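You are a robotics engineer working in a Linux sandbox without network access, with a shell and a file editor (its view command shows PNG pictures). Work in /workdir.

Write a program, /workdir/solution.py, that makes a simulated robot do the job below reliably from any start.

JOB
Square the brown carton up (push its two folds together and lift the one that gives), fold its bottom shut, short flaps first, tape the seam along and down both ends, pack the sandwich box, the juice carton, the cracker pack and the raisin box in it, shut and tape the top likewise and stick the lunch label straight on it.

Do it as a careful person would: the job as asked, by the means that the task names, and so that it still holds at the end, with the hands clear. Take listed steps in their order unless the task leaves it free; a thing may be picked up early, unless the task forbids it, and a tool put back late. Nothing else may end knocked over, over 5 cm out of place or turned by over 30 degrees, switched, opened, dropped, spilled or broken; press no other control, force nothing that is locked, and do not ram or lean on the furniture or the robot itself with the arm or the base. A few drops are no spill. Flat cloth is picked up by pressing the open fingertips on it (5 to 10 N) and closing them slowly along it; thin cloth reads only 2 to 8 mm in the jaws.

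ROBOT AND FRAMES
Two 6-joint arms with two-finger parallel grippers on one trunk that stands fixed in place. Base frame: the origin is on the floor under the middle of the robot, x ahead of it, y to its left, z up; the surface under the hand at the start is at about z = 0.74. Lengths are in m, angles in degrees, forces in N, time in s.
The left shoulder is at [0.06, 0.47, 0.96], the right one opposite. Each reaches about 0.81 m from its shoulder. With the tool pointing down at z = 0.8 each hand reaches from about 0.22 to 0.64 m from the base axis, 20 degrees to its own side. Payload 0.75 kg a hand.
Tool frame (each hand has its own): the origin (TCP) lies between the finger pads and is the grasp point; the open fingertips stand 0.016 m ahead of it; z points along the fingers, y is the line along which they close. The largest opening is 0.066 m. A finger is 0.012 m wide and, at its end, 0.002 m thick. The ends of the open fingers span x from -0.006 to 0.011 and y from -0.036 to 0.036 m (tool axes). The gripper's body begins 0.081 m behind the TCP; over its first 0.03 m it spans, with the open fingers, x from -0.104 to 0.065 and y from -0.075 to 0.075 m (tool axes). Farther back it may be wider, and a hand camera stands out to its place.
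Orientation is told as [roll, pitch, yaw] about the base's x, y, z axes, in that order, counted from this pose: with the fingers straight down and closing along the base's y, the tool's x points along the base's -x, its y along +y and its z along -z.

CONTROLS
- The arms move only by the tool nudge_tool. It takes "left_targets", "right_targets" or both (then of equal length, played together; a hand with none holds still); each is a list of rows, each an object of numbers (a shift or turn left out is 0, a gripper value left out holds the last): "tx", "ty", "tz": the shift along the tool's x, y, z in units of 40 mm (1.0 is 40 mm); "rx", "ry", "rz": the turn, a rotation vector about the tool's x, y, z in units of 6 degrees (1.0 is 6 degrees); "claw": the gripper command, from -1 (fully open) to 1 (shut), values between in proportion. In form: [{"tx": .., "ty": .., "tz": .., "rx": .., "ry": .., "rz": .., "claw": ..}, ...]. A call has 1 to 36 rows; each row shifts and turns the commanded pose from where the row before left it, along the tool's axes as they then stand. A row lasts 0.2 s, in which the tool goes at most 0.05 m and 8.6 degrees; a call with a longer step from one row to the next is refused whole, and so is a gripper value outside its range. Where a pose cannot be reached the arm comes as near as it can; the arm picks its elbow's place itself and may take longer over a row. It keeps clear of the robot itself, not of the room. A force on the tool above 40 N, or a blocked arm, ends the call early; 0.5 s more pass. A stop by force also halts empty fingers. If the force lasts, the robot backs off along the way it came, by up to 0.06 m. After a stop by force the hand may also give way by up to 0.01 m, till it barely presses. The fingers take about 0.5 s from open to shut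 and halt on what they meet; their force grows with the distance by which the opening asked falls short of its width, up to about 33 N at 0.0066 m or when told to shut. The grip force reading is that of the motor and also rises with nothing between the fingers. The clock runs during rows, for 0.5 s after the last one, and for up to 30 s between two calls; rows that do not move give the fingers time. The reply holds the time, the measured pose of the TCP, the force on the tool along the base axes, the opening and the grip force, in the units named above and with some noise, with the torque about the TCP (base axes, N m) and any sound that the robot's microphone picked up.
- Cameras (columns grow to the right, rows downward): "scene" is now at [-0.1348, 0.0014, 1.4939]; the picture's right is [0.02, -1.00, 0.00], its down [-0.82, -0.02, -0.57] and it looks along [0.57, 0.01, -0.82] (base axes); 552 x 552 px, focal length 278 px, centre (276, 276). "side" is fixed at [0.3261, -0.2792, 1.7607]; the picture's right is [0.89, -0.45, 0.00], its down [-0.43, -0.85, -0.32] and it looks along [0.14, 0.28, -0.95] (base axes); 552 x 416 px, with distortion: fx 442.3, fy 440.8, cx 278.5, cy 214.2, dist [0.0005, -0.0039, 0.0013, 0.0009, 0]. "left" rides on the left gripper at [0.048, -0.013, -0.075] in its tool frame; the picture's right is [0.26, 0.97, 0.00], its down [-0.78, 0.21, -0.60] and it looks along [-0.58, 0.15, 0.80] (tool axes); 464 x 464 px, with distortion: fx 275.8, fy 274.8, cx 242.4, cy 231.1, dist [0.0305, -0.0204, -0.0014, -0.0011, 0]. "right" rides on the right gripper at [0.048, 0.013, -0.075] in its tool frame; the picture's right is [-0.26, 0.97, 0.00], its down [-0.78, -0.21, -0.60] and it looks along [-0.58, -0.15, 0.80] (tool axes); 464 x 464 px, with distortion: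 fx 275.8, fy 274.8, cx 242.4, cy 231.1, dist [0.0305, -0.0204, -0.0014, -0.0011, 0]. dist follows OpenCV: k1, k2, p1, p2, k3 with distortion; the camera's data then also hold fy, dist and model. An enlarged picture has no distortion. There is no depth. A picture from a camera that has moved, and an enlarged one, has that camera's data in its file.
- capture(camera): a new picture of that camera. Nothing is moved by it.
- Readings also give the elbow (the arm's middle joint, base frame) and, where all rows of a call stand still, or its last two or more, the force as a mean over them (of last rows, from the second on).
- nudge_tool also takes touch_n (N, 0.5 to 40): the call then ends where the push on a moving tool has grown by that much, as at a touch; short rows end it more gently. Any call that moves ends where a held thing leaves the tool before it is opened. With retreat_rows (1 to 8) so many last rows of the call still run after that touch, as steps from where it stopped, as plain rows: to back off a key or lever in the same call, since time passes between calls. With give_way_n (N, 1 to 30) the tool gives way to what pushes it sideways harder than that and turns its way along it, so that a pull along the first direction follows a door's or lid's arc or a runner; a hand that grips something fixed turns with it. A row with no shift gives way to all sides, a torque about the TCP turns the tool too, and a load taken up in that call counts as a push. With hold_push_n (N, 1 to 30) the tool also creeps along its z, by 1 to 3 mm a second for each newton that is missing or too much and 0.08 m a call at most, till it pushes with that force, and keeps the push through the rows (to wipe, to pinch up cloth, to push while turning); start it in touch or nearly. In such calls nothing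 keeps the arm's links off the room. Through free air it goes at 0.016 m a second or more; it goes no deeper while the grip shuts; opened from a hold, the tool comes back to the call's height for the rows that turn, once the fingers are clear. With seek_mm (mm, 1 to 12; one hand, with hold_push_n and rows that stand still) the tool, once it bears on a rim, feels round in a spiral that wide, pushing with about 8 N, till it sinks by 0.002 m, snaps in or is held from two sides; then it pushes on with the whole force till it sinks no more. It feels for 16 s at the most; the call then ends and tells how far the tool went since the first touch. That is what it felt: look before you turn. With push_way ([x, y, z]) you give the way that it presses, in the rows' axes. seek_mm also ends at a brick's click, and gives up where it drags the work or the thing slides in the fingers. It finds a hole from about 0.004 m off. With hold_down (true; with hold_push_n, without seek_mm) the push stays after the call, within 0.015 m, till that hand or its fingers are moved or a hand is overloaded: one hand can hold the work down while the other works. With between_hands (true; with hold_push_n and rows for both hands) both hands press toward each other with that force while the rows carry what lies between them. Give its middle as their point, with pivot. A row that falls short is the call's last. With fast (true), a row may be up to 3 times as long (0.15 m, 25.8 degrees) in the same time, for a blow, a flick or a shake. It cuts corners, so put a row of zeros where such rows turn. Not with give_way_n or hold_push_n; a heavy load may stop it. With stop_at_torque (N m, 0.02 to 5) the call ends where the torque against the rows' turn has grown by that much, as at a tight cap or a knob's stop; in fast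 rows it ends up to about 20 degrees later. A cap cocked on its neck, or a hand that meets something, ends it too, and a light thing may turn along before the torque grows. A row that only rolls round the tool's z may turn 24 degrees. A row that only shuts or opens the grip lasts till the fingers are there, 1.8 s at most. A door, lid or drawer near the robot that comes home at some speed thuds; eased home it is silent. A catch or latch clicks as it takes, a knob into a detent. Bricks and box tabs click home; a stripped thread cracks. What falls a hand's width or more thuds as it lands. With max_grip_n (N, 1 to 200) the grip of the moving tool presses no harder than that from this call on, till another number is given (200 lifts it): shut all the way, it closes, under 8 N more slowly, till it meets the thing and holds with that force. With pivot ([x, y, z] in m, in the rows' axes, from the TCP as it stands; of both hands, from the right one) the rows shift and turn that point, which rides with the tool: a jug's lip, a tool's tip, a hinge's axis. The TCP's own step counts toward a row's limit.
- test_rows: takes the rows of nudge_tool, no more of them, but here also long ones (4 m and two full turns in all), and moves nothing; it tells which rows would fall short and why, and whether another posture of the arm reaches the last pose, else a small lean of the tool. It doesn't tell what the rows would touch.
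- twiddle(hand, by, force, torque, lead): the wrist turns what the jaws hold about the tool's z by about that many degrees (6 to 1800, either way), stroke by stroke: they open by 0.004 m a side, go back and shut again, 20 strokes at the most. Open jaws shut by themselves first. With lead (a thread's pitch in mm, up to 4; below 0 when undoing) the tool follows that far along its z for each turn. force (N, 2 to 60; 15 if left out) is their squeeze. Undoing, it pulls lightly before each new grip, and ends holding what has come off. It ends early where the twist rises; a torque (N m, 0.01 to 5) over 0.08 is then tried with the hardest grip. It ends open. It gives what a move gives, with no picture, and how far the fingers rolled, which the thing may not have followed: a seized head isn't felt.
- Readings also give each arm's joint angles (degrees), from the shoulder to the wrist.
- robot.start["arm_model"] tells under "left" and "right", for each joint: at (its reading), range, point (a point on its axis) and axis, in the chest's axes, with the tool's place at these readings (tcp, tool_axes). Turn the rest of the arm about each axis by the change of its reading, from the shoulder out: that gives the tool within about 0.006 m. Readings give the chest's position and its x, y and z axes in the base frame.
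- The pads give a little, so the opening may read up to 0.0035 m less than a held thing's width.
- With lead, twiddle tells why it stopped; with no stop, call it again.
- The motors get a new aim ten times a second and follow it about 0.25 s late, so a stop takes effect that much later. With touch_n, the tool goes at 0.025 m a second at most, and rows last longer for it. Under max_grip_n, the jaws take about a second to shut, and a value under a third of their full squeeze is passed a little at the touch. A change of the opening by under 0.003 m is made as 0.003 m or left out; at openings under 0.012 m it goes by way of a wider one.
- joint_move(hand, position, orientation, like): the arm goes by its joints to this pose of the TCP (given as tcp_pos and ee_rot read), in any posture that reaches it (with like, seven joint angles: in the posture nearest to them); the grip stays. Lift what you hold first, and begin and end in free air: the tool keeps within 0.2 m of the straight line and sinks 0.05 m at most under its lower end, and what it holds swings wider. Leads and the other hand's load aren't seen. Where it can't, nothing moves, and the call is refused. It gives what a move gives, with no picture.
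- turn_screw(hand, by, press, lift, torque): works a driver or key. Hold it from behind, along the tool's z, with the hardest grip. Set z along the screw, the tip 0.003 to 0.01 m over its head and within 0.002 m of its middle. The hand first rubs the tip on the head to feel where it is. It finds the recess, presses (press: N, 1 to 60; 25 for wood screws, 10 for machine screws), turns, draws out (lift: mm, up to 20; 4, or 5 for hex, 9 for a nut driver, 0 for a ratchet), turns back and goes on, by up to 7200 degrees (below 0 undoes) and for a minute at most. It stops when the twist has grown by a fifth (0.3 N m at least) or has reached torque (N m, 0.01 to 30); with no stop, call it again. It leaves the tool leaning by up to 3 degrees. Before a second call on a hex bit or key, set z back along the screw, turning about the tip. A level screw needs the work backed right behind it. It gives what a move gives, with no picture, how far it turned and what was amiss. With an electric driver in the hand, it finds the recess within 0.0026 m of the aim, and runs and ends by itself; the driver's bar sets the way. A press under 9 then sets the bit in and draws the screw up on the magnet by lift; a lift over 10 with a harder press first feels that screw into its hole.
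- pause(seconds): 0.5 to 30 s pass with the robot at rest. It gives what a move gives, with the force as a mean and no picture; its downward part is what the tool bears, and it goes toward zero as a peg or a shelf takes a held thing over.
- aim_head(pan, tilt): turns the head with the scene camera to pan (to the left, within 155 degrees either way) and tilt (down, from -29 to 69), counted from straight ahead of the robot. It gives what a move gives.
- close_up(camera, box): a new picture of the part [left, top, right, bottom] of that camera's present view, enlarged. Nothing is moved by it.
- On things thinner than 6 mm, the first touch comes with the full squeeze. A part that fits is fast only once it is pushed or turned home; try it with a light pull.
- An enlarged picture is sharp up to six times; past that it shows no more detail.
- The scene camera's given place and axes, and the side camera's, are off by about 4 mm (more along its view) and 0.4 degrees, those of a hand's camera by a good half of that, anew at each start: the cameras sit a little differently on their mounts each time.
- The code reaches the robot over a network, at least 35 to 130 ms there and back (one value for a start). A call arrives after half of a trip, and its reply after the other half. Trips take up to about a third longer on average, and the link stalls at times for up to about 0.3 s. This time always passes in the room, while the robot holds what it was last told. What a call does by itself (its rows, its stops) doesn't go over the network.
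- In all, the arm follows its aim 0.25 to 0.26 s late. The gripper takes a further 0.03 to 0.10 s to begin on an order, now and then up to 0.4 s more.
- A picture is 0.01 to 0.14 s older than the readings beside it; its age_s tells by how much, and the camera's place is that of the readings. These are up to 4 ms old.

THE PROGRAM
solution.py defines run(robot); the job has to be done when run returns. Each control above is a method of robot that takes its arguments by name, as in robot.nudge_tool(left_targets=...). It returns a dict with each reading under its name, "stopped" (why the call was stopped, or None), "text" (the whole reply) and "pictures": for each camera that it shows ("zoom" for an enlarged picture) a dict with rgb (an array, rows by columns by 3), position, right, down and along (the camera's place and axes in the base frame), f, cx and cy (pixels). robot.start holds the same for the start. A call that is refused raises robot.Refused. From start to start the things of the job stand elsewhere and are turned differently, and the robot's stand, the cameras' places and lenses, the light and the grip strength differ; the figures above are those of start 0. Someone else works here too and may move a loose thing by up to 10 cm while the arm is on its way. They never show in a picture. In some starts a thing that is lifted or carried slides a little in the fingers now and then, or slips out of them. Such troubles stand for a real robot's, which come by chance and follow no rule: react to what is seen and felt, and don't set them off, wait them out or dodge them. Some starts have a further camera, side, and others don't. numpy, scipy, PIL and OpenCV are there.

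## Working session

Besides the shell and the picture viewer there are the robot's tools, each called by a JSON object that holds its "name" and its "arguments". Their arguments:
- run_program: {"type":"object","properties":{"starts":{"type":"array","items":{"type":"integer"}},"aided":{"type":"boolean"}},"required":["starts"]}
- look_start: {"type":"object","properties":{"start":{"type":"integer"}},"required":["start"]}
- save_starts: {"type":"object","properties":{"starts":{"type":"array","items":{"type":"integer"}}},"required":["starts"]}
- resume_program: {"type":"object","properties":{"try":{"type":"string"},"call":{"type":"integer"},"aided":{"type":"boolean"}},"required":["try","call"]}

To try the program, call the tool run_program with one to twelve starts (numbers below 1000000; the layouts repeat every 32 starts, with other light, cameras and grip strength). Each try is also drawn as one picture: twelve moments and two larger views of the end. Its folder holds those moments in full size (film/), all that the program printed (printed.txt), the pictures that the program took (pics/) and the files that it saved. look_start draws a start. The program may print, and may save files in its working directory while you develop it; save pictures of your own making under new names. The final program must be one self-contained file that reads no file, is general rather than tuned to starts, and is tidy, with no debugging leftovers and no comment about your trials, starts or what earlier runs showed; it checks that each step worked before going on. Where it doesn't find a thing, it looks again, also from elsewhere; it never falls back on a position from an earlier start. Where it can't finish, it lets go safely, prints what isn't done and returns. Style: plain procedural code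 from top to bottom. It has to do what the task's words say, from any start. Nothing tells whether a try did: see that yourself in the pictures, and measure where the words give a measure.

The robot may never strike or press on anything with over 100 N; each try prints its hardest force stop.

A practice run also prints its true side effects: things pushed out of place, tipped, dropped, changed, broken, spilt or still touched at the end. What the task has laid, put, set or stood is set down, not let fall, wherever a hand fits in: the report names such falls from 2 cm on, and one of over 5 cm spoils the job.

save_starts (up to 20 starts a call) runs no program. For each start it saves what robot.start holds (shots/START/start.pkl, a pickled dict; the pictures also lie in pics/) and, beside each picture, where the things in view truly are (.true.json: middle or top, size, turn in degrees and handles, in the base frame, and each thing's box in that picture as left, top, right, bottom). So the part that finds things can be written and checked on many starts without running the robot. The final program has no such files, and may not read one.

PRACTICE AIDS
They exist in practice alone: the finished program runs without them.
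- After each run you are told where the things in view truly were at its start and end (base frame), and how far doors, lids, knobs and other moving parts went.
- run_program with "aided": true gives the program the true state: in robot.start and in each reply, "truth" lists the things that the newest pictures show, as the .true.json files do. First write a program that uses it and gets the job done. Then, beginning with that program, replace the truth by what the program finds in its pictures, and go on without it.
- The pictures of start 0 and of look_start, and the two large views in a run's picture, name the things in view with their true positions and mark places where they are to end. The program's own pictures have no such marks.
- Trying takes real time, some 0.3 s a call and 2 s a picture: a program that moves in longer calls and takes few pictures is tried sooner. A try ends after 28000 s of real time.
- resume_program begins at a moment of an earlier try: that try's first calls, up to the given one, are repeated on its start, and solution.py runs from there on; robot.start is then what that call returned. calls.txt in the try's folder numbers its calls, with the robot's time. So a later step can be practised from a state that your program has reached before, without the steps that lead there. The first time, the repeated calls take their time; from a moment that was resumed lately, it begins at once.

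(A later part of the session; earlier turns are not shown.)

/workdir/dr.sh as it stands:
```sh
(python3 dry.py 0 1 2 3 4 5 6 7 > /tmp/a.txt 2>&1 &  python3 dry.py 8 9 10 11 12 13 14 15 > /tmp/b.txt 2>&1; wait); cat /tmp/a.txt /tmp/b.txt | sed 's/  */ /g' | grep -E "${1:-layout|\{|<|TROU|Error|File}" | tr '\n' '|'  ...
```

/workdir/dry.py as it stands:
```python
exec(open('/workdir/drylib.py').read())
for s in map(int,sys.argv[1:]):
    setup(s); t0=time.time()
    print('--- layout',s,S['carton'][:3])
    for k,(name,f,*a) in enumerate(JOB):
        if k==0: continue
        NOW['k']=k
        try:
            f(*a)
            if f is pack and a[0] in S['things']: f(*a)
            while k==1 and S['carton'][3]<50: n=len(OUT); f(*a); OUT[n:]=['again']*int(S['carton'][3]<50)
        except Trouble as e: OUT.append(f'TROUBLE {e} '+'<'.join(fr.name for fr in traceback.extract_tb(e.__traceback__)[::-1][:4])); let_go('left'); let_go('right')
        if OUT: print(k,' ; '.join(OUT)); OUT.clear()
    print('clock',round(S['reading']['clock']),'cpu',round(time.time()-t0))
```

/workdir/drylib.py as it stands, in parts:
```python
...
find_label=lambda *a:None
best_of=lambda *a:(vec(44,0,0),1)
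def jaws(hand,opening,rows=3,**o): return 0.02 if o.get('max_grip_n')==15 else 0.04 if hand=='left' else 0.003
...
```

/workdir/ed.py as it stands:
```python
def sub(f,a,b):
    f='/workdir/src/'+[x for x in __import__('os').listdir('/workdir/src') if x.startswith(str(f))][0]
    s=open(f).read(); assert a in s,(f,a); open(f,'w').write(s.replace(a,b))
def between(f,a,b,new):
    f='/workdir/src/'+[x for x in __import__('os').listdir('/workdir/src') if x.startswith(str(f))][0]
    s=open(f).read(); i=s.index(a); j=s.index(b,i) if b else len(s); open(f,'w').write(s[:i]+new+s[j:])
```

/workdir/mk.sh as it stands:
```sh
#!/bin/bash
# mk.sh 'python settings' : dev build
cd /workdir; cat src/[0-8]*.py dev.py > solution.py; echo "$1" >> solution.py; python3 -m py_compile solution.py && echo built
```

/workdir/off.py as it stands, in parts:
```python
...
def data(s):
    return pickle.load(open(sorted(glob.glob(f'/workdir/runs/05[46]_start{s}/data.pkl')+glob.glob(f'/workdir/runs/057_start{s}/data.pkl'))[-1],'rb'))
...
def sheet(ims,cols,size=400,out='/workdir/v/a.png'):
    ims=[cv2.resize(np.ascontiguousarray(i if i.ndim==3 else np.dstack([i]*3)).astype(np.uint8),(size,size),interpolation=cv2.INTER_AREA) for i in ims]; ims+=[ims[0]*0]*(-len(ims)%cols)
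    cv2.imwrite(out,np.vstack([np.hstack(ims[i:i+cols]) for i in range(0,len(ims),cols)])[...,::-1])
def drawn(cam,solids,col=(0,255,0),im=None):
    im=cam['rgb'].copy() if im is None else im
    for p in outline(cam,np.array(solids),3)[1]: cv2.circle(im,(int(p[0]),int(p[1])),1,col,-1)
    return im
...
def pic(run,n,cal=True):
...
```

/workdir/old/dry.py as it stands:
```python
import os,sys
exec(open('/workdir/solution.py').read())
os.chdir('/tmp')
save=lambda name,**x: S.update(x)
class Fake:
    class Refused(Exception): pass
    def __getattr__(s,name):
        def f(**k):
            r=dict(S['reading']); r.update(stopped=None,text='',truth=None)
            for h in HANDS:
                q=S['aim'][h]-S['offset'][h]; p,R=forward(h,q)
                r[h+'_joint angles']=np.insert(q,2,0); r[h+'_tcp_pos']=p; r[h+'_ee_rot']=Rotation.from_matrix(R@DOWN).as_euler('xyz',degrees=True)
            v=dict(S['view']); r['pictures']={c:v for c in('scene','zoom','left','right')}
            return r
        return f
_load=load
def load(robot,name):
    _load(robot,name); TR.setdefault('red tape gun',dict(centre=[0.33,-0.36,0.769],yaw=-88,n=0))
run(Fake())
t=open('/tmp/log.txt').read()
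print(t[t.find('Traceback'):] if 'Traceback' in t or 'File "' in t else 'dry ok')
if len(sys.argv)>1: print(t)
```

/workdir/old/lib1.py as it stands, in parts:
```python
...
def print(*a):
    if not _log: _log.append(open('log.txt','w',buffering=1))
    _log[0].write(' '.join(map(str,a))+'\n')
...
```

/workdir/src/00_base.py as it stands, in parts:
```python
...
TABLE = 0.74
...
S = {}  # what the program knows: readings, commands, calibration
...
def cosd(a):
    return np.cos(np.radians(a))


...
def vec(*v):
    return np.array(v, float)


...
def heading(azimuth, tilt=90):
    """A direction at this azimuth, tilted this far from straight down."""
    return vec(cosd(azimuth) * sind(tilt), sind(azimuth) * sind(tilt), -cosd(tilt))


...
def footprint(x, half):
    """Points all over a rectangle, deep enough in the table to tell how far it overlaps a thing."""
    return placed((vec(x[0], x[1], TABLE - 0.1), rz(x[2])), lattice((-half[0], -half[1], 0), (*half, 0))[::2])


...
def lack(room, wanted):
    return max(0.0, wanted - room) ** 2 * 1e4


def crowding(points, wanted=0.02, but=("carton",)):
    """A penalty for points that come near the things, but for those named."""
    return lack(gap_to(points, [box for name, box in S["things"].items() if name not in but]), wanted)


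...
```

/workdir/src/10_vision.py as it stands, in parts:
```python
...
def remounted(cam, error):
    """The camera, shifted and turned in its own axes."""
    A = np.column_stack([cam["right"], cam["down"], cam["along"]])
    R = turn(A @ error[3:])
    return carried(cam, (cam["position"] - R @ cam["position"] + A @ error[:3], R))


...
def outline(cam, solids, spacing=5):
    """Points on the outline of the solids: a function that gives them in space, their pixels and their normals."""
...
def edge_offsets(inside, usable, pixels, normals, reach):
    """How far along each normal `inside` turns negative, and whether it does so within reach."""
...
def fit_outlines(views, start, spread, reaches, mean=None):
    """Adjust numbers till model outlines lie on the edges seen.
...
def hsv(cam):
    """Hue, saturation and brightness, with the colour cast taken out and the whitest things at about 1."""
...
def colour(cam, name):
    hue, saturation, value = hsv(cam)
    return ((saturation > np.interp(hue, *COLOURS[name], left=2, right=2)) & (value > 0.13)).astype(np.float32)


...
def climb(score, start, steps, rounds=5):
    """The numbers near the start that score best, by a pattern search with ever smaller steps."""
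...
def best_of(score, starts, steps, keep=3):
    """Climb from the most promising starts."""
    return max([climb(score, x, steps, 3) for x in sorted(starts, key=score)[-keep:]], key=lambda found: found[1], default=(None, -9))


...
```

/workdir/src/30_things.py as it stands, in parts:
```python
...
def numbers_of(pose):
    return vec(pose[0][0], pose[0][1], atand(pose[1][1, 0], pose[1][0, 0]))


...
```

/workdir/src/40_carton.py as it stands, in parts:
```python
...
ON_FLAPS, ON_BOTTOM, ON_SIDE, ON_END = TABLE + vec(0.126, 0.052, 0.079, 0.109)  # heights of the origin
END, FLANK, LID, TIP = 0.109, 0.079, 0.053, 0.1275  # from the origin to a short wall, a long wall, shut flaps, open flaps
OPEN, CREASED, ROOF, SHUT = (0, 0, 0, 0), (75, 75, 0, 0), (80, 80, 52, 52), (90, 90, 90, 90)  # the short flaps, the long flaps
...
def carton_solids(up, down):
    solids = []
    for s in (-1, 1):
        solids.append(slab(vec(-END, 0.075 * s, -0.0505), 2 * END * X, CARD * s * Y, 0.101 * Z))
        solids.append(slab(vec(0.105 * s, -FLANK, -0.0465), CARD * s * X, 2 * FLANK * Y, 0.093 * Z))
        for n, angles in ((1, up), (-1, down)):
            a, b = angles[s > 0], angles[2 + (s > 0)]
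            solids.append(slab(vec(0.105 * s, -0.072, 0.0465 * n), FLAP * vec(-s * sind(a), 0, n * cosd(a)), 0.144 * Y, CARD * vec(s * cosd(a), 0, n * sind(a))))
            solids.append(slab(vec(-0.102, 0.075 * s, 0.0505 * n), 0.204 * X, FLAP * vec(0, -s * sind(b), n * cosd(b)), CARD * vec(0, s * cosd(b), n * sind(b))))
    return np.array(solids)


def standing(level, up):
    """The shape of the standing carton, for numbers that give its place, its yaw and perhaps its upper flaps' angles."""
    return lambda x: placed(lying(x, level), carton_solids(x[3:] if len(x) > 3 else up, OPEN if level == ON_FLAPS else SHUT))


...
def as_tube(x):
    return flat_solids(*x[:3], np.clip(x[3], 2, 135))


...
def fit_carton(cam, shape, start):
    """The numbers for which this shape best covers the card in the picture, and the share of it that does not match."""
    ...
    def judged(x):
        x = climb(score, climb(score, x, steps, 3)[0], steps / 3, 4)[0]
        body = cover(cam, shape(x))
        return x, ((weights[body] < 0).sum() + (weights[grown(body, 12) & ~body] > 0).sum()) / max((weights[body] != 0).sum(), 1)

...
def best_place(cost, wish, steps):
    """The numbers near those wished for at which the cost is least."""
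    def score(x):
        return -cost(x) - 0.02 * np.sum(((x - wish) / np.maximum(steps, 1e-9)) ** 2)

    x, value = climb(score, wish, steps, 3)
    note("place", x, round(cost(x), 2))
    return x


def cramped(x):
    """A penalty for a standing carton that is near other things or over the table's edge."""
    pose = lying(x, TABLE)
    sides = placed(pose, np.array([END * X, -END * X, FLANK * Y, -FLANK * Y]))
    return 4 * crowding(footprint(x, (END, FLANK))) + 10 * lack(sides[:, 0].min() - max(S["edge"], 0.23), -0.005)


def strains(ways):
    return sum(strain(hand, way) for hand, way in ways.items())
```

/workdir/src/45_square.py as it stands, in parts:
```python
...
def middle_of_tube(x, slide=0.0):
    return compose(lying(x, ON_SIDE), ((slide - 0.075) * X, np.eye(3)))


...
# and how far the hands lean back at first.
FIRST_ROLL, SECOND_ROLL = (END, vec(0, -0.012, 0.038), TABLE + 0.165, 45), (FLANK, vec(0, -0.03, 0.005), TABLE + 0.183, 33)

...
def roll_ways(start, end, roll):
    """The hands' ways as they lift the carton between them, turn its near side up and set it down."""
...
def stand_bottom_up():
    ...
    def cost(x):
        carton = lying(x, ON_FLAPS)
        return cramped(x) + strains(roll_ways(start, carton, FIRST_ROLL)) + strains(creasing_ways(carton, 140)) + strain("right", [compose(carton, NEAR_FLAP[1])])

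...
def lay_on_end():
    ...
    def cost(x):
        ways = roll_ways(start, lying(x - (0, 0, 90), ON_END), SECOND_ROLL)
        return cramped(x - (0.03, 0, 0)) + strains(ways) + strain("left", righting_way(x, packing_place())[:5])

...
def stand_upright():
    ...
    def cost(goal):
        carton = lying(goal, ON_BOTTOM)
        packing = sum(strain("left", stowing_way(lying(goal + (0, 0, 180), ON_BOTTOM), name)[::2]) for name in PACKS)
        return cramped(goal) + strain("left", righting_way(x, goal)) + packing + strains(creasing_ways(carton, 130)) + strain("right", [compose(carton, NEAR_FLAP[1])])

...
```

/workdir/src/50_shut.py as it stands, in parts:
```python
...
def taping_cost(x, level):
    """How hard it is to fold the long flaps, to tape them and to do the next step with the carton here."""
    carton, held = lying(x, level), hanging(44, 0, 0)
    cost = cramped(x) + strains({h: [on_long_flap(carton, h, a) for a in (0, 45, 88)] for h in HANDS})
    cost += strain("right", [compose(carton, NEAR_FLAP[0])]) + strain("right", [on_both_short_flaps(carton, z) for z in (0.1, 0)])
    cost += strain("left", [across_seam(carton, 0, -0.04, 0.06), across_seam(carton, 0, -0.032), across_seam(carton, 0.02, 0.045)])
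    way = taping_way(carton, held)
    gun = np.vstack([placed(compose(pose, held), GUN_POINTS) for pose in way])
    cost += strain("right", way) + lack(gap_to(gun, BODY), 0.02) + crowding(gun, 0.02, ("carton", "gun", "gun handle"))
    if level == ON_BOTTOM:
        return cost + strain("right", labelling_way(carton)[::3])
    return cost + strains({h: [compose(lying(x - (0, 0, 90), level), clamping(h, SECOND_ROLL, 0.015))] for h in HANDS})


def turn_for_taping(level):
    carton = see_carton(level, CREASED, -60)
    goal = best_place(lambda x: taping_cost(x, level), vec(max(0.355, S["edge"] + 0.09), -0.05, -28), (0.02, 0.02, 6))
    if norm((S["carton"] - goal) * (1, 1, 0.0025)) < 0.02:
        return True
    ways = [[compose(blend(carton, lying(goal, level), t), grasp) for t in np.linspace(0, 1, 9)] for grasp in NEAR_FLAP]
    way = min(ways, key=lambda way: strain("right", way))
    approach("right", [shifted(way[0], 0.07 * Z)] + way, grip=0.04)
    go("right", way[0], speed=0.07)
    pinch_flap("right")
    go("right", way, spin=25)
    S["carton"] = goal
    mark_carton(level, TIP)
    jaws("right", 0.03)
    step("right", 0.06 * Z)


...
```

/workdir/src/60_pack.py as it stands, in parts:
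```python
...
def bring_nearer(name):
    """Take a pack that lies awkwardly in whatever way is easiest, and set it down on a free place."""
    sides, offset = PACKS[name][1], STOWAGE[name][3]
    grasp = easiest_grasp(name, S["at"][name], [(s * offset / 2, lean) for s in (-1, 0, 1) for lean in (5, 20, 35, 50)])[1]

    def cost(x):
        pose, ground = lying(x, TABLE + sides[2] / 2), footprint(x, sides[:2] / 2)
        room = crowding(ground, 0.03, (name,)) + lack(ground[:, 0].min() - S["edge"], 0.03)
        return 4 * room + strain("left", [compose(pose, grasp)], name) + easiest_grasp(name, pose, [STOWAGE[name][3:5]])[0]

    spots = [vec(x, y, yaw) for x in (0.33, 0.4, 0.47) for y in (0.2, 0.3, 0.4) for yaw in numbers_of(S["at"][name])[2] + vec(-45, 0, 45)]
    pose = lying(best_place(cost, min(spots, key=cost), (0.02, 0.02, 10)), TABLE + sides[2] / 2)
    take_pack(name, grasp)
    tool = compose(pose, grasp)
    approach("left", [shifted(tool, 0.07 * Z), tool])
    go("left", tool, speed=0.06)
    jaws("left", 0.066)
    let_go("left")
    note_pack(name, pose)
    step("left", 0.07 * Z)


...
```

```bash
cd /workdir && python3 - <<'EOF'
from ed import *
between(40,'def cramped','def strains','''def cramped(x, support):
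    """A penalty for a standing carton that is near other things, or whose middle is not so far in from the table's edge."""
    return 4 * crowding(footprint(x, (END, FLANK))) + 20 * lack(x[0] - S["edge"], support)


''')
sub(45,'vec(0, -0.03, 0.005), TABLE + 0.183, 33)','vec(0, -0.02, 0.02), TABLE + 0.183, 25)')
sub(45,'return cramped(x) + strains(roll_ways(start, carton','return cramped(x, 0.08) + strains(roll_ways(start, carton')
sub(45,'cramped(x - (0.03, 0, 0))','cramped(x - (0.03, 0, 0), 0.06)')
sub(45,'cramped(goal)','cramped(goal, 0.07)')
sub(50,'cost = cramped(x) +','cost = cramped(x, 0.055) +')
sub(50,'max(0.355, S["edge"] + 0.09)','max(0.355, S["edge"] + 0.06)')
sub(60,'''room = crowding(ground, 0.03, (name,))''','''room = crowding(ground, 0.02, (name,))''')
sub(60,'''spots = [vec(x, y, yaw) for x in (0.33, 0.4, 0.47) for y in (0.2, 0.3, 0.4) for yaw in numbers_of(S["at"][name])[2] + vec(-45, 0, 45)]''',
'''spots = [vec(x, y, yaw) for x in (0.3, 0.37, 0.44, 0.51) for y in (0.2, 0.28, 0.36, 0.44) for yaw in range(0, 360, 45)]''')
EOF
sed -i 's/; s\/0\\.\/.\/g//' dr.sh; bash dr.sh "layout|\{|TROU|Error|File"
```

```text
--- layout 0 [0.434 -0.154 -106.]|14 [0.37 -0.05 -29.5] 2.74 { 3}
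 layout 1 [0.419 0.016 -73.]|2 [0.365 -0.01 -90.] 3.9 {r feeder 0}|4 [0.355 -0.05 -26.5] 3.65 {r stretch 0}|14 [0.345 -0.04 -22.] 3.61 { 1}
 layout 2 [0.301 -0.058 -100.]|14 [0.33 -0.05 -28.] 3.61 { 1}
 layout 3 [0.398 0.064 -83.]|2 [0.365 -0.005 -90.] 3.9 {r feeder 0}|14 [0.325 -0.025 -25.] 4.69 { 1}
 layout 4 [0.457 0.013 -88.]|14 [0.35 -0.045 -28.] 3.38 { 2}
 layout 5 [0.299 -0.122 -115.]|14 [0.33 -0.05 -28.] 3.61 { 1}
 layout 6 [0.442 -0.128 -111.]|9 101.5 [0.435 0.44 180.] 0.02 {l ease -90} <left gap -0.005 ends 0.112 -0.005> <left gap -0.002 ends -0.005 0.217> 0.0|10 21.2 [0.51 0.44 180.] 0.02 {l ease -90} 0.0
 layout 7 [0.423 -0.091 -67.]|14 [0.375 -0.05 -29.5] 2.62 { 4}
 layout 8 [0.438 -0.045 -108.]|14 [0.375 -0.05 -28.] 2.62 { 4}
 layout 9 [0.412 -0.095 -103.]|14 [0.335 -0.05 -28.] 3.61 { 1}
 layout 10 [0.52 -0.127 -73.]|1 [0.42 -0.08 -90. 0.12] 2.87 {r gun handle 3} [0.049 0.011] 0.04|4 [0.405 -0.045 -31.] 22.34 {l stretch -10, r stretch -24}|8 [0.415 0.04 -117.] 25.52 {l stretch -12, l stretch 1, tray 4}|14 [0.405 -0.045 -28.] 3.28 {l stretch 1}
 layout 11 [0.293 -0.047 -114.]|1 [0.34 -0.045 -93. 0.12] 5.43 {l tray -3} [0. 0.] 0.0|14 [0.33 -0.05 -28.] 3.61 { 1}
 layout 12 [0.433 0.017 -92.]|1 [0.37 0.065 -94.5 0.135] 5.7 {l tray -1} [0.011 0.015] 7.28 { gun handle -1, gun handle 1, tray 3}|2 [0.365 0.01 -90.] 3.9 {r feeder 0}|14 [0.325 -0.02 -23.5] 3.62 { 1}
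 layout 13 [0.448 0.014 -79.]|14 [0.37 -0.05 -29.5] 2.74 { 3}
 layout 14 [0.358 -0.109 -112.]|1 [0.43 -0.06 -84. 0.065] 26.39 {l tray -20, r feeder -5} [0.011 0.] 2.57 { feeder 2}|8 [0.31 0. -114.] 2.55 {l stretch 3}|14 [0.33 -0.05 -28.] 3.61 { 1}
 layout 15 [0.492 -0.013 -95.]|
```

```bash
cd /workdir && python3 - <<'EOF'
from ed import *
sub(40,'''    x, value = climb(score, wish, steps, 3)
''','''    x, value = climb(score, wish, steps, 3)
    if value < -2:
        others = [wish + 3 * (vec(*k) - 1) * steps for k in np.ndindex(*[3] * len(wish))]
        x, value = max((x, value), best_of(score, others, steps, 2), key=lambda found: found[1])
''')
EOF
bash dr.sh "layout|^[128] .*\{|TROU|Error|File|clock" | grep -v -E "layout (2|4|5|7|8|9) "
```

```text
--- layout 0 [0.434 -0.154 -106.]| File "/workdir/dry.py", line 9, in <module>| File "/workdir/src/45_square.py", line 119, in square_up| File "<string>", line 79, in best_place| File "/workdir/src/40_carton.py", line 93, in best_place| File "/workdir/src/45_square.py", line 62, in squaring_cost|IndexError: index 3 is out of bounds for axis 0 with size 3
```

```bash
cd /workdir && sed -i 's/^best_of=lambda \*a:(vec(44,0,0),1)/_bo=best_of; best_of=lambda *a:_bo(*a) if len(a)>3 else (vec(44,0,0),1)/' drylib.py && bash dr.sh "layout|^[128] .*\{|TROU|Error|File|clock" | grep -v -E "layout (2|4|5|7|8|9) "
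```

```text
--- layout 0 [0.434 -0.154 -106.]|clock 736 cpu 14
 layout 1 [0.419 0.016 -73.]|clock 741 cpu 12
 layout 3 [0.398 0.064 -83.]|clock 743 cpu 14
 layout 6 [0.442 -0.128 -111.]|clock 776 cpu 17
 layout 10 [0.52 -0.127 -73.]|1 [0.42 -0.08 -90. 0.12] 2.87 {r gun handle 3} [0.049 0.011] 0.04|8 [0.415 0.04 -117.] 25.52 {l stretch -12, l stretch 1, tray 4}|clock 732 cpu 13
 layout 11 [0.293 -0.047 -114.]|clock 740 cpu 13
 layout 12 [0.433 0.017 -92.]|1 [0.37 0.065 -94.5 0.135] 5.7 {l tray -1} [0.011 0.015] 7.28 { gun handle -1, gun handle 1, tray 3}|clock 730 cpu 15
 layout 13 [0.448 0.014 -79.]|clock 729 cpu 12
 layout 14 [0.358 -0.109 -112.]|8 [0.31 0. -114.] 2.55 {l stretch 3}|clock 736 cpu 17
 layout 15 [0.492 -0.013 -95.]|clock 765 cpu 12|
```

```bash
cd /workdir && ./mk.sh ""
```

```text
built
```

{"name": "run_program", "arguments": {"starts": [13,4], "aided": true}}

```text
start 13: the program ran to its end; ended at 222 s after 120 calls; force stops 0; side effects: none; picture: runs/058_start13/film.png
truly, at the start (base frame, m): brown carton middle [0.434, 0.088, 0.742], turned -79.0 degrees; sandwich box middle [0.519, 0.501, 0.764], turned 3.0 degrees; brown carton inside top [0.391, 0.079, 0.818], turned -79.0 degrees; juice carton middle [0.524, 0.423, 0.763], turned 3.0 degrees; cracker pack middle [0.527, 0.35, 0.758], turned 3.0 degrees; raisin box middle [0.531, 0.28, 0.755], turned 3.0 degrees; lunch label middle [0.506, -0.289, 0.815], turned -84.0 degrees; brown carton back bottom flap middle [0.375, -0.076, 0.751], turned to 0.0 degrees (shut 90.0, open 0.0); brown carton back wall middle [0.462, -0.06, 0.751], turned to 178.0 degrees (shut 90.0, open 0.0); brown carton front bottom flap middle [0.347, 0.071, 0.742], turned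 to 0.0 degrees (shut 90.0, open 0.0); brown carton left bottom flap middle [0.345, 0.102, 0.748], turned to 0.0 degrees (shut 90.0, open 0.0); brown carton left wall middle [0.429, 0.117, 0.748], turned to 2.0 degrees (shut 90.0, open 0.0); brown carton back top flap middle [0.549, -0.043, 0.751], turned to 0.0 degrees (shut 90.0, open 0.0); brown carton front top flap middle [0.522, 0.104, 0.742], turned to 0.0 degrees (shut 90.0, open 0.0); brown carton left top flap middle [0.512, 0.133, 0.748], turned to 0.0 degrees (shut 90.0, open 0.0); lunch tray middle [0.525, 0.393, 0.745], turned 3.0 degrees
truly, at the end (base frame, m): brown carton middle [0.274, 0.006, 0.866], turned -83.0 degrees; sandwich box middle [0.519, 0.501, 0.764], turned 3.0 degrees; brown carton inside top [0.35, 0.015, 0.911], turned -83.0 degrees; juice carton middle [0.524, 0.423, 0.763], turned 3.0 degrees; cracker pack middle [0.527, 0.35, 0.758], turned 3.0 degrees; raisin box middle [0.531, 0.28, 0.755], turned 3.0 degrees; lunch label middle [0.506, -0.289, 0.815], turned -84.0 degrees; red tape gun middle [0.359, -0.366, 0.769], turned -86.0 degrees; brown carton left bottom flap middle [0.338, 0.121, 0.951], turned to -0.0 degrees (shut 90.0, open 0.0); brown carton right bottom flap middle [0.363, -0.091, 0.951], turned to 0.0 degrees (shut 90.0, open 0.0); brown carton left wall middle [0.338, 0.121, 0.866], turned to 89.7 degrees (shut 90.0, open 0.0); brown carton right wall middle [0.364, -0.091, 0.866], turned to 89.7 degrees (shut 90.0, open 0.0); brown carton left top flap middle [0.338, 0.121, 0.782], turned to -0.0 degrees (shut 90.0, open 0.0); brown carton front bottom flap middle [0.274, 0.006, 0.955], turned to 0.1 degrees (shut 90.0, open 0.0)
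truly, parts that move: brown carton back bottom flap turns from 90 (shut) to 0 (open) degrees: 0 at the start, 0 to 0 on the way, 0 at the end; brown carton back wall turns from 90 (shut) to 0 (open) degrees: 178 at the start, 45 to 178 on the way, 90.3 at the end; brown carton front bottom flap turns from 90 (shut) to 0 (open) degrees: 0 at the start, 0 to 0.1 on the way, 0.1 at the end; brown carton left bottom flap turns from 90 (shut) to 0 (open) degrees: 0 at the start, 0 to 0 on the way, -0 at the end; brown carton left wall turns from 90 (shut) to 0 (open) degrees: 2 at the start, 2 to 135 on the way, 89.7 at the end; brown carton back top flap turns from 90 (shut) to 0 (open) degrees: 0 at the start, 0 to 0 on the way, 0 at the end; brown carton front top flap turns from 90 (shut) to 0 (open) degrees: 0 at the start, 0 to 0 on the way, 0 at the end; brown carton left top flap turns from 90 (shut) to 0 (open) degrees: 0 at the start, 0 to 0 on the way, -0 at the end

start 4: the program ran to its end; ended at 360 s after 161 calls; force stops 0; side effects: none; picture: runs/058_start4/film.png
truly, at the start (base frame, m): brown carton middle [0.454, 0.088, 0.742], turned -88.0 degrees; sandwich box middle [0.513, 0.387, 0.764], turned -86.0 degrees; brown carton inside top [0.409, 0.086, 0.819], turned -88.0 degrees; juice carton middle [0.435, 0.382, 0.763], turned -86.0 degrees; cracker pack middle [0.362, 0.378, 0.758], turned -86.0 degrees; raisin box middle [0.292, 0.373, 0.755], turned -86.0 degrees; lunch label middle [0.497, -0.257, 0.815], turned -59.0 degrees; lunch tray middle [0.405, 0.38, 0.745], turned -86.0 degrees; brown carton back bottom flap middle [0.37, -0.065, 0.751], turned to 0.4 degrees (shut 90.0, open 0.0); brown carton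 front bottom flap middle [0.365, 0.085, 0.742], turned to 0.0 degrees (shut 90.0, open 0.0); brown carton left bottom flap middle [0.368, 0.115, 0.748], turned to 0.0 degrees (shut 90.0, open 0.0); brown carton back wall middle [0.459, -0.062, 0.751], turned to 178.0 degrees (shut 90.0, open 0.0); brown carton left wall middle [0.453, 0.118, 0.748], turned to 2.0 degrees (shut 90.0, open 0.0); brown carton left top flap middle [0.538, 0.121, 0.748], turned to 0.0 degrees (shut 90.0, open 0.0); teal t-shirt middle [0.708, 0.509, 0.788], its own corners (two of the hem, then the upper outer ends) [[0.716, 0.415, 0.748], [0.689, 0.519, 0.746], [0.837, 0.428, 0.756], [0.648, 0.44, 0.745]], the middle of its top edge [0.74, 0.619, 0.749], 12% lying open; brown carton front top flap middle [0.543, 0.091, 0.742], turned to 0.0 degrees (shut 90.0, open 0.0)
truly, at the end (base frame, m): brown carton middle [0.402, -0.014, 0.742], turned -90.0 degrees; sandwich box middle [0.513, 0.387, 0.764], turned -86.0 degrees; brown carton inside top [0.357, -0.014, 0.818], turned -90.0 degrees; juice carton middle [0.435, 0.382, 0.763], turned -86.0 degrees; cracker pack middle [0.362, 0.378, 0.758], turned -86.0 degrees; raisin box middle [0.292, 0.373, 0.755], turned -86.0 degrees; lunch label middle [0.497, -0.257, 0.815], turned -59.0 degrees; brown carton right wall middle [0.401, -0.118, 0.819], turned to 92.3 degrees (shut 90.0, open 0.0); brown carton back wall middle [0.402, -0.008, 0.895], turned to 87.7 degrees (shut 90.0, open 0.0); brown carton right top flap middle [0.486, -0.118, 0.819], turned to 0.0 degrees (shut 90.0, open 0.0); brown carton right bottom flap middle [0.316, -0.117, 0.819], turned to 0.0 degrees (shut 90.0, open 0.0); brown carton back top flap middle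 [0.491, -0.008, 0.895], turned to 0.0 degrees (shut 90.0, open 0.0); brown carton back bottom flap middle [0.313, -0.007, 0.895], turned to 0.3 degrees (shut 90.0, open 0.0); label feeder middle [0.519, -0.244, 0.777], turned -59.0 degrees; red tape gun middle [0.314, -0.306, 0.769], turned -103.0 degrees; brown carton front top flap middle [0.491, -0.015, 0.742], turned to 0.0 degrees (shut 90.0, open 0.0)
truly, parts that move: brown carton back bottom flap turns from 90 (shut) to 0 (open) degrees: 0.4 at the start, 0.3 to 0.4 on the way, 0.3 at the end; brown carton front bottom flap turns from 90 (shut) to 0 (open) degrees: 0 at the start, 0 to 0.2 on the way, 0.2 at the end; brown carton left bottom flap turns from 90 (shut) to 0 (open) degrees: 0 at the start, 0 to 0 on the way, -0 at the end; brown carton back wall turns from 90 (shut) to 0 (open) degrees: 178 at the start, 45 to 178 on the way, 87.7 at the end; brown carton left wall turns from 90 (shut) to 0 (open) degrees: 2 at the start, 2 to 135 on the way, 133.7 at the end; brown carton left top flap turns from 90 (shut) to 0 (open) degrees: 0 at the start, 0 to 0 on the way, -0 at the end; brown carton front top flap turns from 90 (shut) to 0 (open) degrees: 0 at the start, 0 to 0 on the way, 0 at the end; brown carton back top flap turns from 90 (shut) to 0 (open) degrees: 0 at the start, 0 to 0 on the way, 0 at the end
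Stopped, since it does not come out right. Not done: square the carton up; stand it bottom up; fold the short bottom flaps; turn it for taping; fold the long bottom flaps; tape the bottom; lay it on its end; stand it upright; pack the sandwich box; pack the juice carton; pack the cracker pack; pack the raisin box; fold the short top flaps; turn it for taping; fold the long top flaps; tape the top; stick the label on
```

```bash
cd /workdir && tail -12 runs/058_start13/log.txt | cut -c1-200; echo; cut -c1-170 runs/058_start4/log.txt | head -40
```

```text
  File "solution.py", line 1084, in <lambda>
    return lambda x: placed(lying(x, level), carton_solids(x[3:] if len(x) > 3 else up, OPEN if level == ON_FLAPS else SHUT))
                                             ~~~~~~~~~~~~~^^^^^^^^^^^^^^^^^^^^^^^^^^^^^^^^^^^^^^^^^^^^^^^^^^^^^^^^^^^^^^^^^^
  File "solution.py", line 1077, in carton_solids
    solids.append(slab(vec(0.105 * s, -0.072, 0.0465 * n), FLAP * vec(-s * sind(a), 0, n * cosd(a)), 0.144 * Y, CARD * vec(s * cosd(a), 0, n * sind(a))))
                                                                  ~~~^^^^^^^^^^^^^^^^^^^^^^^^^^^^^^
  File "solution.py", line 45, in vec
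    return np.array(v, float)
           ~~~~~~~~^^^^^^^^^^
ValueError: setting an array element with a sequence. The requested array has an inhomogeneous shape after 1 dimensions. The detected shape was (3,) + inhomogeneous part.

[120] == end t=221 cpu=8

[0] == 0 get_ready  t=0 cpu=0
[45] calibrated 0.734
[55] == 1 square_up  t=91 cpu=4
[56] seen tube [  0.464   0.017 -89.053 -11.   ] 0.025 | m[0.457 0.013 0.746] y-88.0 t0 
[57] place [0.14] 39.370
[57] place [  0.4     0.04  -94.5     0.135] 0.630
[57] place [-0.007  0.056] 0.000
[66] seen tube [  0.406   0.044 -95.    -11.   ] 0.023 | m[0.399 0.041 0.746] y-95.0 t0 
[67] place [0.14] 0.810
[67] place [  0.4     0.04  -94.5     0.135] 0.630
[73]   2 | m[0.401 0.043 0.748] y-95.0 t0 lw=3 F [ 3. 22. -6.] [ -4. -23.  -4.]
[75]   14 | m[0.402 0.044 0.764] y-94.0 t0 lw=15 F [ 4. 21. -6.] [ -1. -22.  -4.]
[77]   32 | m[0.4   0.051 0.781] y-94.0 t0 lw=30 F [  5.   3. -10.] [-0. -7. -5.]
[79]   88 | m[ 0.395 -0.022  0.824] y-94.0 t3 lw=91 rw=91 F [1. 2. 2.] [-4. -8.  6.]
[86]   over | m[0.398 0.04  0.796] y-94.0 t0 lw=135 rw=135 F [ 1. -0. -1.] [-2. -4.  1.]
[91] seen tube [  0.398  -0.092 -93.634  97.   ] 0.055 | m[ 0.395 -0.007  0.819] y-94.0 t0 rw=92
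[91] place [0.01] 0.000
[97]   88 | m[ 0.393 -0.032  0.819] y-93.0 t0 lw=93 rw=93 F [ 1. -0.  2.] [-6. -8. -0.]
[104]   over | m[0.399 0.039 0.798] y-93.0 t0 lw=134 rw=134 F [ 0. -1. -1.] [-1. -4.  2.]
[109] seen tube [  0.399  -0.093 -93.634  97.   ] 0.054 | m[ 0.397 -0.007  0.819] y-93.0 t0 rw=92
[109] place [0.01] 0.000
[115]   88 | m[ 0.394 -0.034  0.819] y-93.0 t0 lw=94 rw=94 F [ 0. -0.  4.] [-6. -7. -0.]
[122]   over | m[0.4   0.038 0.798] y-92.0 t0 lw=133 rw=133 F [ 2. -1. -1.] [-4. -5.  0.]
[127] seen tube [  0.404  -0.09  -92.134  97.   ] 0.056 | m[ 0.399 -0.005  0.819] y-92.0 t0 rw=92
[127] place [0.015] 0.000
[133]   88 | m[ 0.395 -0.035  0.819] y-92.0 t0 lw=93 rw=93 F [-0.  2.  4.] [-7. -7. -0.]
[140]   over | m[0.4   0.035 0.798] y-91.0 t0 lw=134 rw=134 F [ 2. -0.  0.] [-3. -4.  1.]
[145] seen tube [  0.406  -0.096 -91.634  97.   ] 0.054 | m[ 0.399 -0.01   0.819] y-91.0 t0 rw=92
[145] place [0.01] 0.000
[151]   88 | m[ 0.398 -0.036  0.819] y-91.0 t0 lw=94 rw=94 F [ 1. -0.  2.] [-7. -7. -0.]
[158]   over | m[0.402 0.034 0.798] y-90.0 t0 lw=134 rw=134 F [ 2. -0. -0.] [-3. -4.  1.]
[161] == end t=360 cpu=9
```

```bash
cd /workdir && python3 - <<'EOF'
from ed import *
sub(40,'a, b = angles[s > 0], angles[2 + (s > 0)]','a, b = angles[max(s, 0)::2]')
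EOF
cat > t1.py <<'EOF'
exec(open('off.py').read())
R='058_start4'; ims=[]
c=pic(R,91); ims+=[drawn(c,as_tube(vec(0.398,-0.092,-93.6,97))),colour(c,'card')*200+(hsv(c)[2]>0.3)*50]
sheet(ims,2,600)
EOF
python3 t1.py
```

```text
(no output)
```

View /workdir/v/a.png

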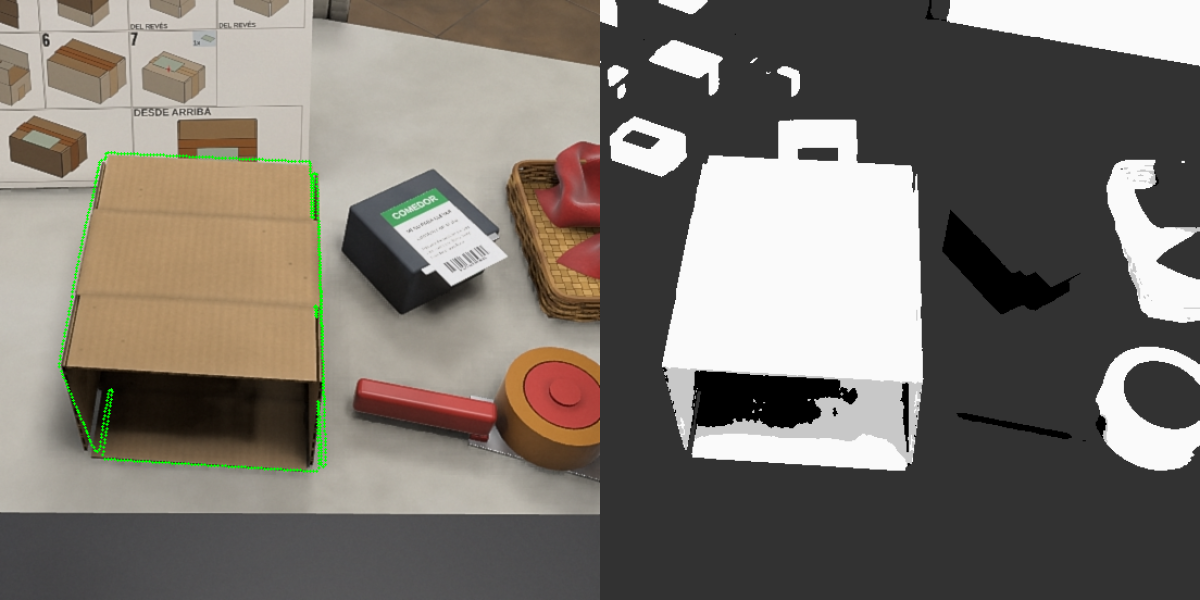

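```bash
cd /workdir && python3 - <<'EOF'
from ed import *
sub(40,'''        x = climb(score, climb(score, x, steps, 3)[0], steps / 3, 4)[0]
''','''        view = (lambda x: (cam, shape(x)), cv2.GaussianBlur(weights, (0, 0), 1), weights != 0, range(len(x)))
        x = fit_outlines([view], climb(score, x, steps, 3)[0], 1.5 * steps, (14, 8, 4, 3))[0]
''')
EOF
cat > t1.py <<'EOF'
exec(open('off.py').read())
def T(c):
    T=c['T']; return (vec(*T['brown carton']['centre'])+T['back wall']['centre'])/2 if 'back wall' in T else T['brown carton']['centre'],T['brown carton']['yaw']
for R,n,shape,x0 in (('058_start4',91,as_tube,(0.4,-0.095,-94,85)),('058_start4',91,as_tube,(0.4,-0.095,-94,5)),('058_start4',56,as_tube,(0.46,0.01,-88,5)),('057_start13',95,as_tube,(0.41,-0.1,-84,85)),('057_start13',120,standing(ON_FLAPS,OPEN),(0.345,-0.01,-90,45,45,0,0)),('057_start13',130,standing(ON_FLAPS,OPEN),(0.345,-0.01,-90,45,45,0,0)),('057_start13',130,standing(ON_FLAPS,OPEN),(0.4,0.05,-60,45,45,0,0))):
    c=pic(R,n); t=time.time(); x,m=fit_carton(c,shape,vec(*x0)); print(x,round(m,3),middle_of_tube(x,0.075*cosd(x[3]))[0] if shape is as_tube else '',T(c),round(time.time()-t,2))
note=lambda *a:None
for s in (34,5,11,14):
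    D=data(s); c=D['label'][1]['brown carton']; tr=np.r_[c['centre'][:2]+0.075*heading(c['yaw'])[:2],c['yaw']]
    cam=remounted(D['shots']['right'][1],D['cal'][0]); x,m=fit_carton(cam,as_tube,np.r_[tr,5]); print(s,x,tr,m)
EOF
python3 t1.py
```

```text
[  0.3979  -0.0906 -93.8511  95.1884] 0.057 [ 0.4034 -0.009   0.819 ] ([0.395, -0.01, 0.742], -94.0) 0.14
[ 0.4558 -0.0025 -5.2492 23.7609] 0.074 [ 0.4495 -0.002   0.819 ] ([0.395, -0.01, 0.742], -94.0) 0.19
[  0.4609   0.0163 -88.4485 -11.    ] 0.028 [0.4609 0.0177 0.819 ] ([0.454, 0.088, 0.742], -88.0) 0.11
[  0.408   -0.099  -82.3272  88.6047] 0.038 [ 0.3983 -0.0265  0.819 ] ([0.395, -0.028, 0.742], -82.0) 0.1
[  0.3529  -0.0109 -90.0245  45.      45.      16.       9.3237] 0.079  ([0.263, -0.007, 0.866], -90.0) 0.24
[  0.349   -0.0107 -89.9747  45.      45.      -4.8588   5.1715] 0.021  ([0.264, -0.006, 0.866], -89.0) 0.12
[  0.349   -0.0107 -89.9415  37.1872  45.      80.       5.1408] 0.023  ([0.264, -0.006, 0.866], -89.0) 0.14
34 [   0.3022   -0.0597 -100.7267  -11.    ] [   0.301    -0.0579 -100.    ] 0.0071901368240742695
5 [   0.2938   -0.1209 -115.8407   -3.    ] [   0.2993   -0.122  -115.    ] 0.015052651980102074
11 [   0.2945   -0.048  -114.6225  -11.    ] [   0.2935   -0.0465 -114.    ] 0.010854697083351718
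14 [   0.3658   -0.1084 -112.4627   -3.    ] [   0.3579   -0.1085 -112.    ] 0.016794104281508702
```

```bash
cd /workdir && cat > t1.py <<'EOF'
exec(open('off.py').read())
c=pic('058_start4',91); x,m=fit_carton(c,as_tube,vec(0.4,-0.095,-94,85))
card=colour(c,'card'); w=card-(1-card)*(hsv(c)[2]>0.3)
_,px,n=outline(c,as_tube(x)); o,f=edge_offsets(cv2.GaussianBlur(w,(0,0),1),w!=0,px,n,8)
k=3; im=cv2.resize(c['rgb'],None,fx=k,fy=k,interpolation=cv2.INTER_CUBIC)
for p,nn,oo,ff in zip(px,n,o,f):
    cv2.circle(im,tuple((p*k).astype(int)),2,(0,255,0) if ff else (255,0,0),-1)
    if ff: cv2.line(im,tuple((p*k).astype(int)),tuple(((p+nn*oo)*k).astype(int)),(0,0,255),1)
print(c['rgb'].shape); cv2.imwrite('v/a.png',im[380:1360,130:950,::-1])
EOF
python3 t1.py
```

```text
(552, 552, 3)
```

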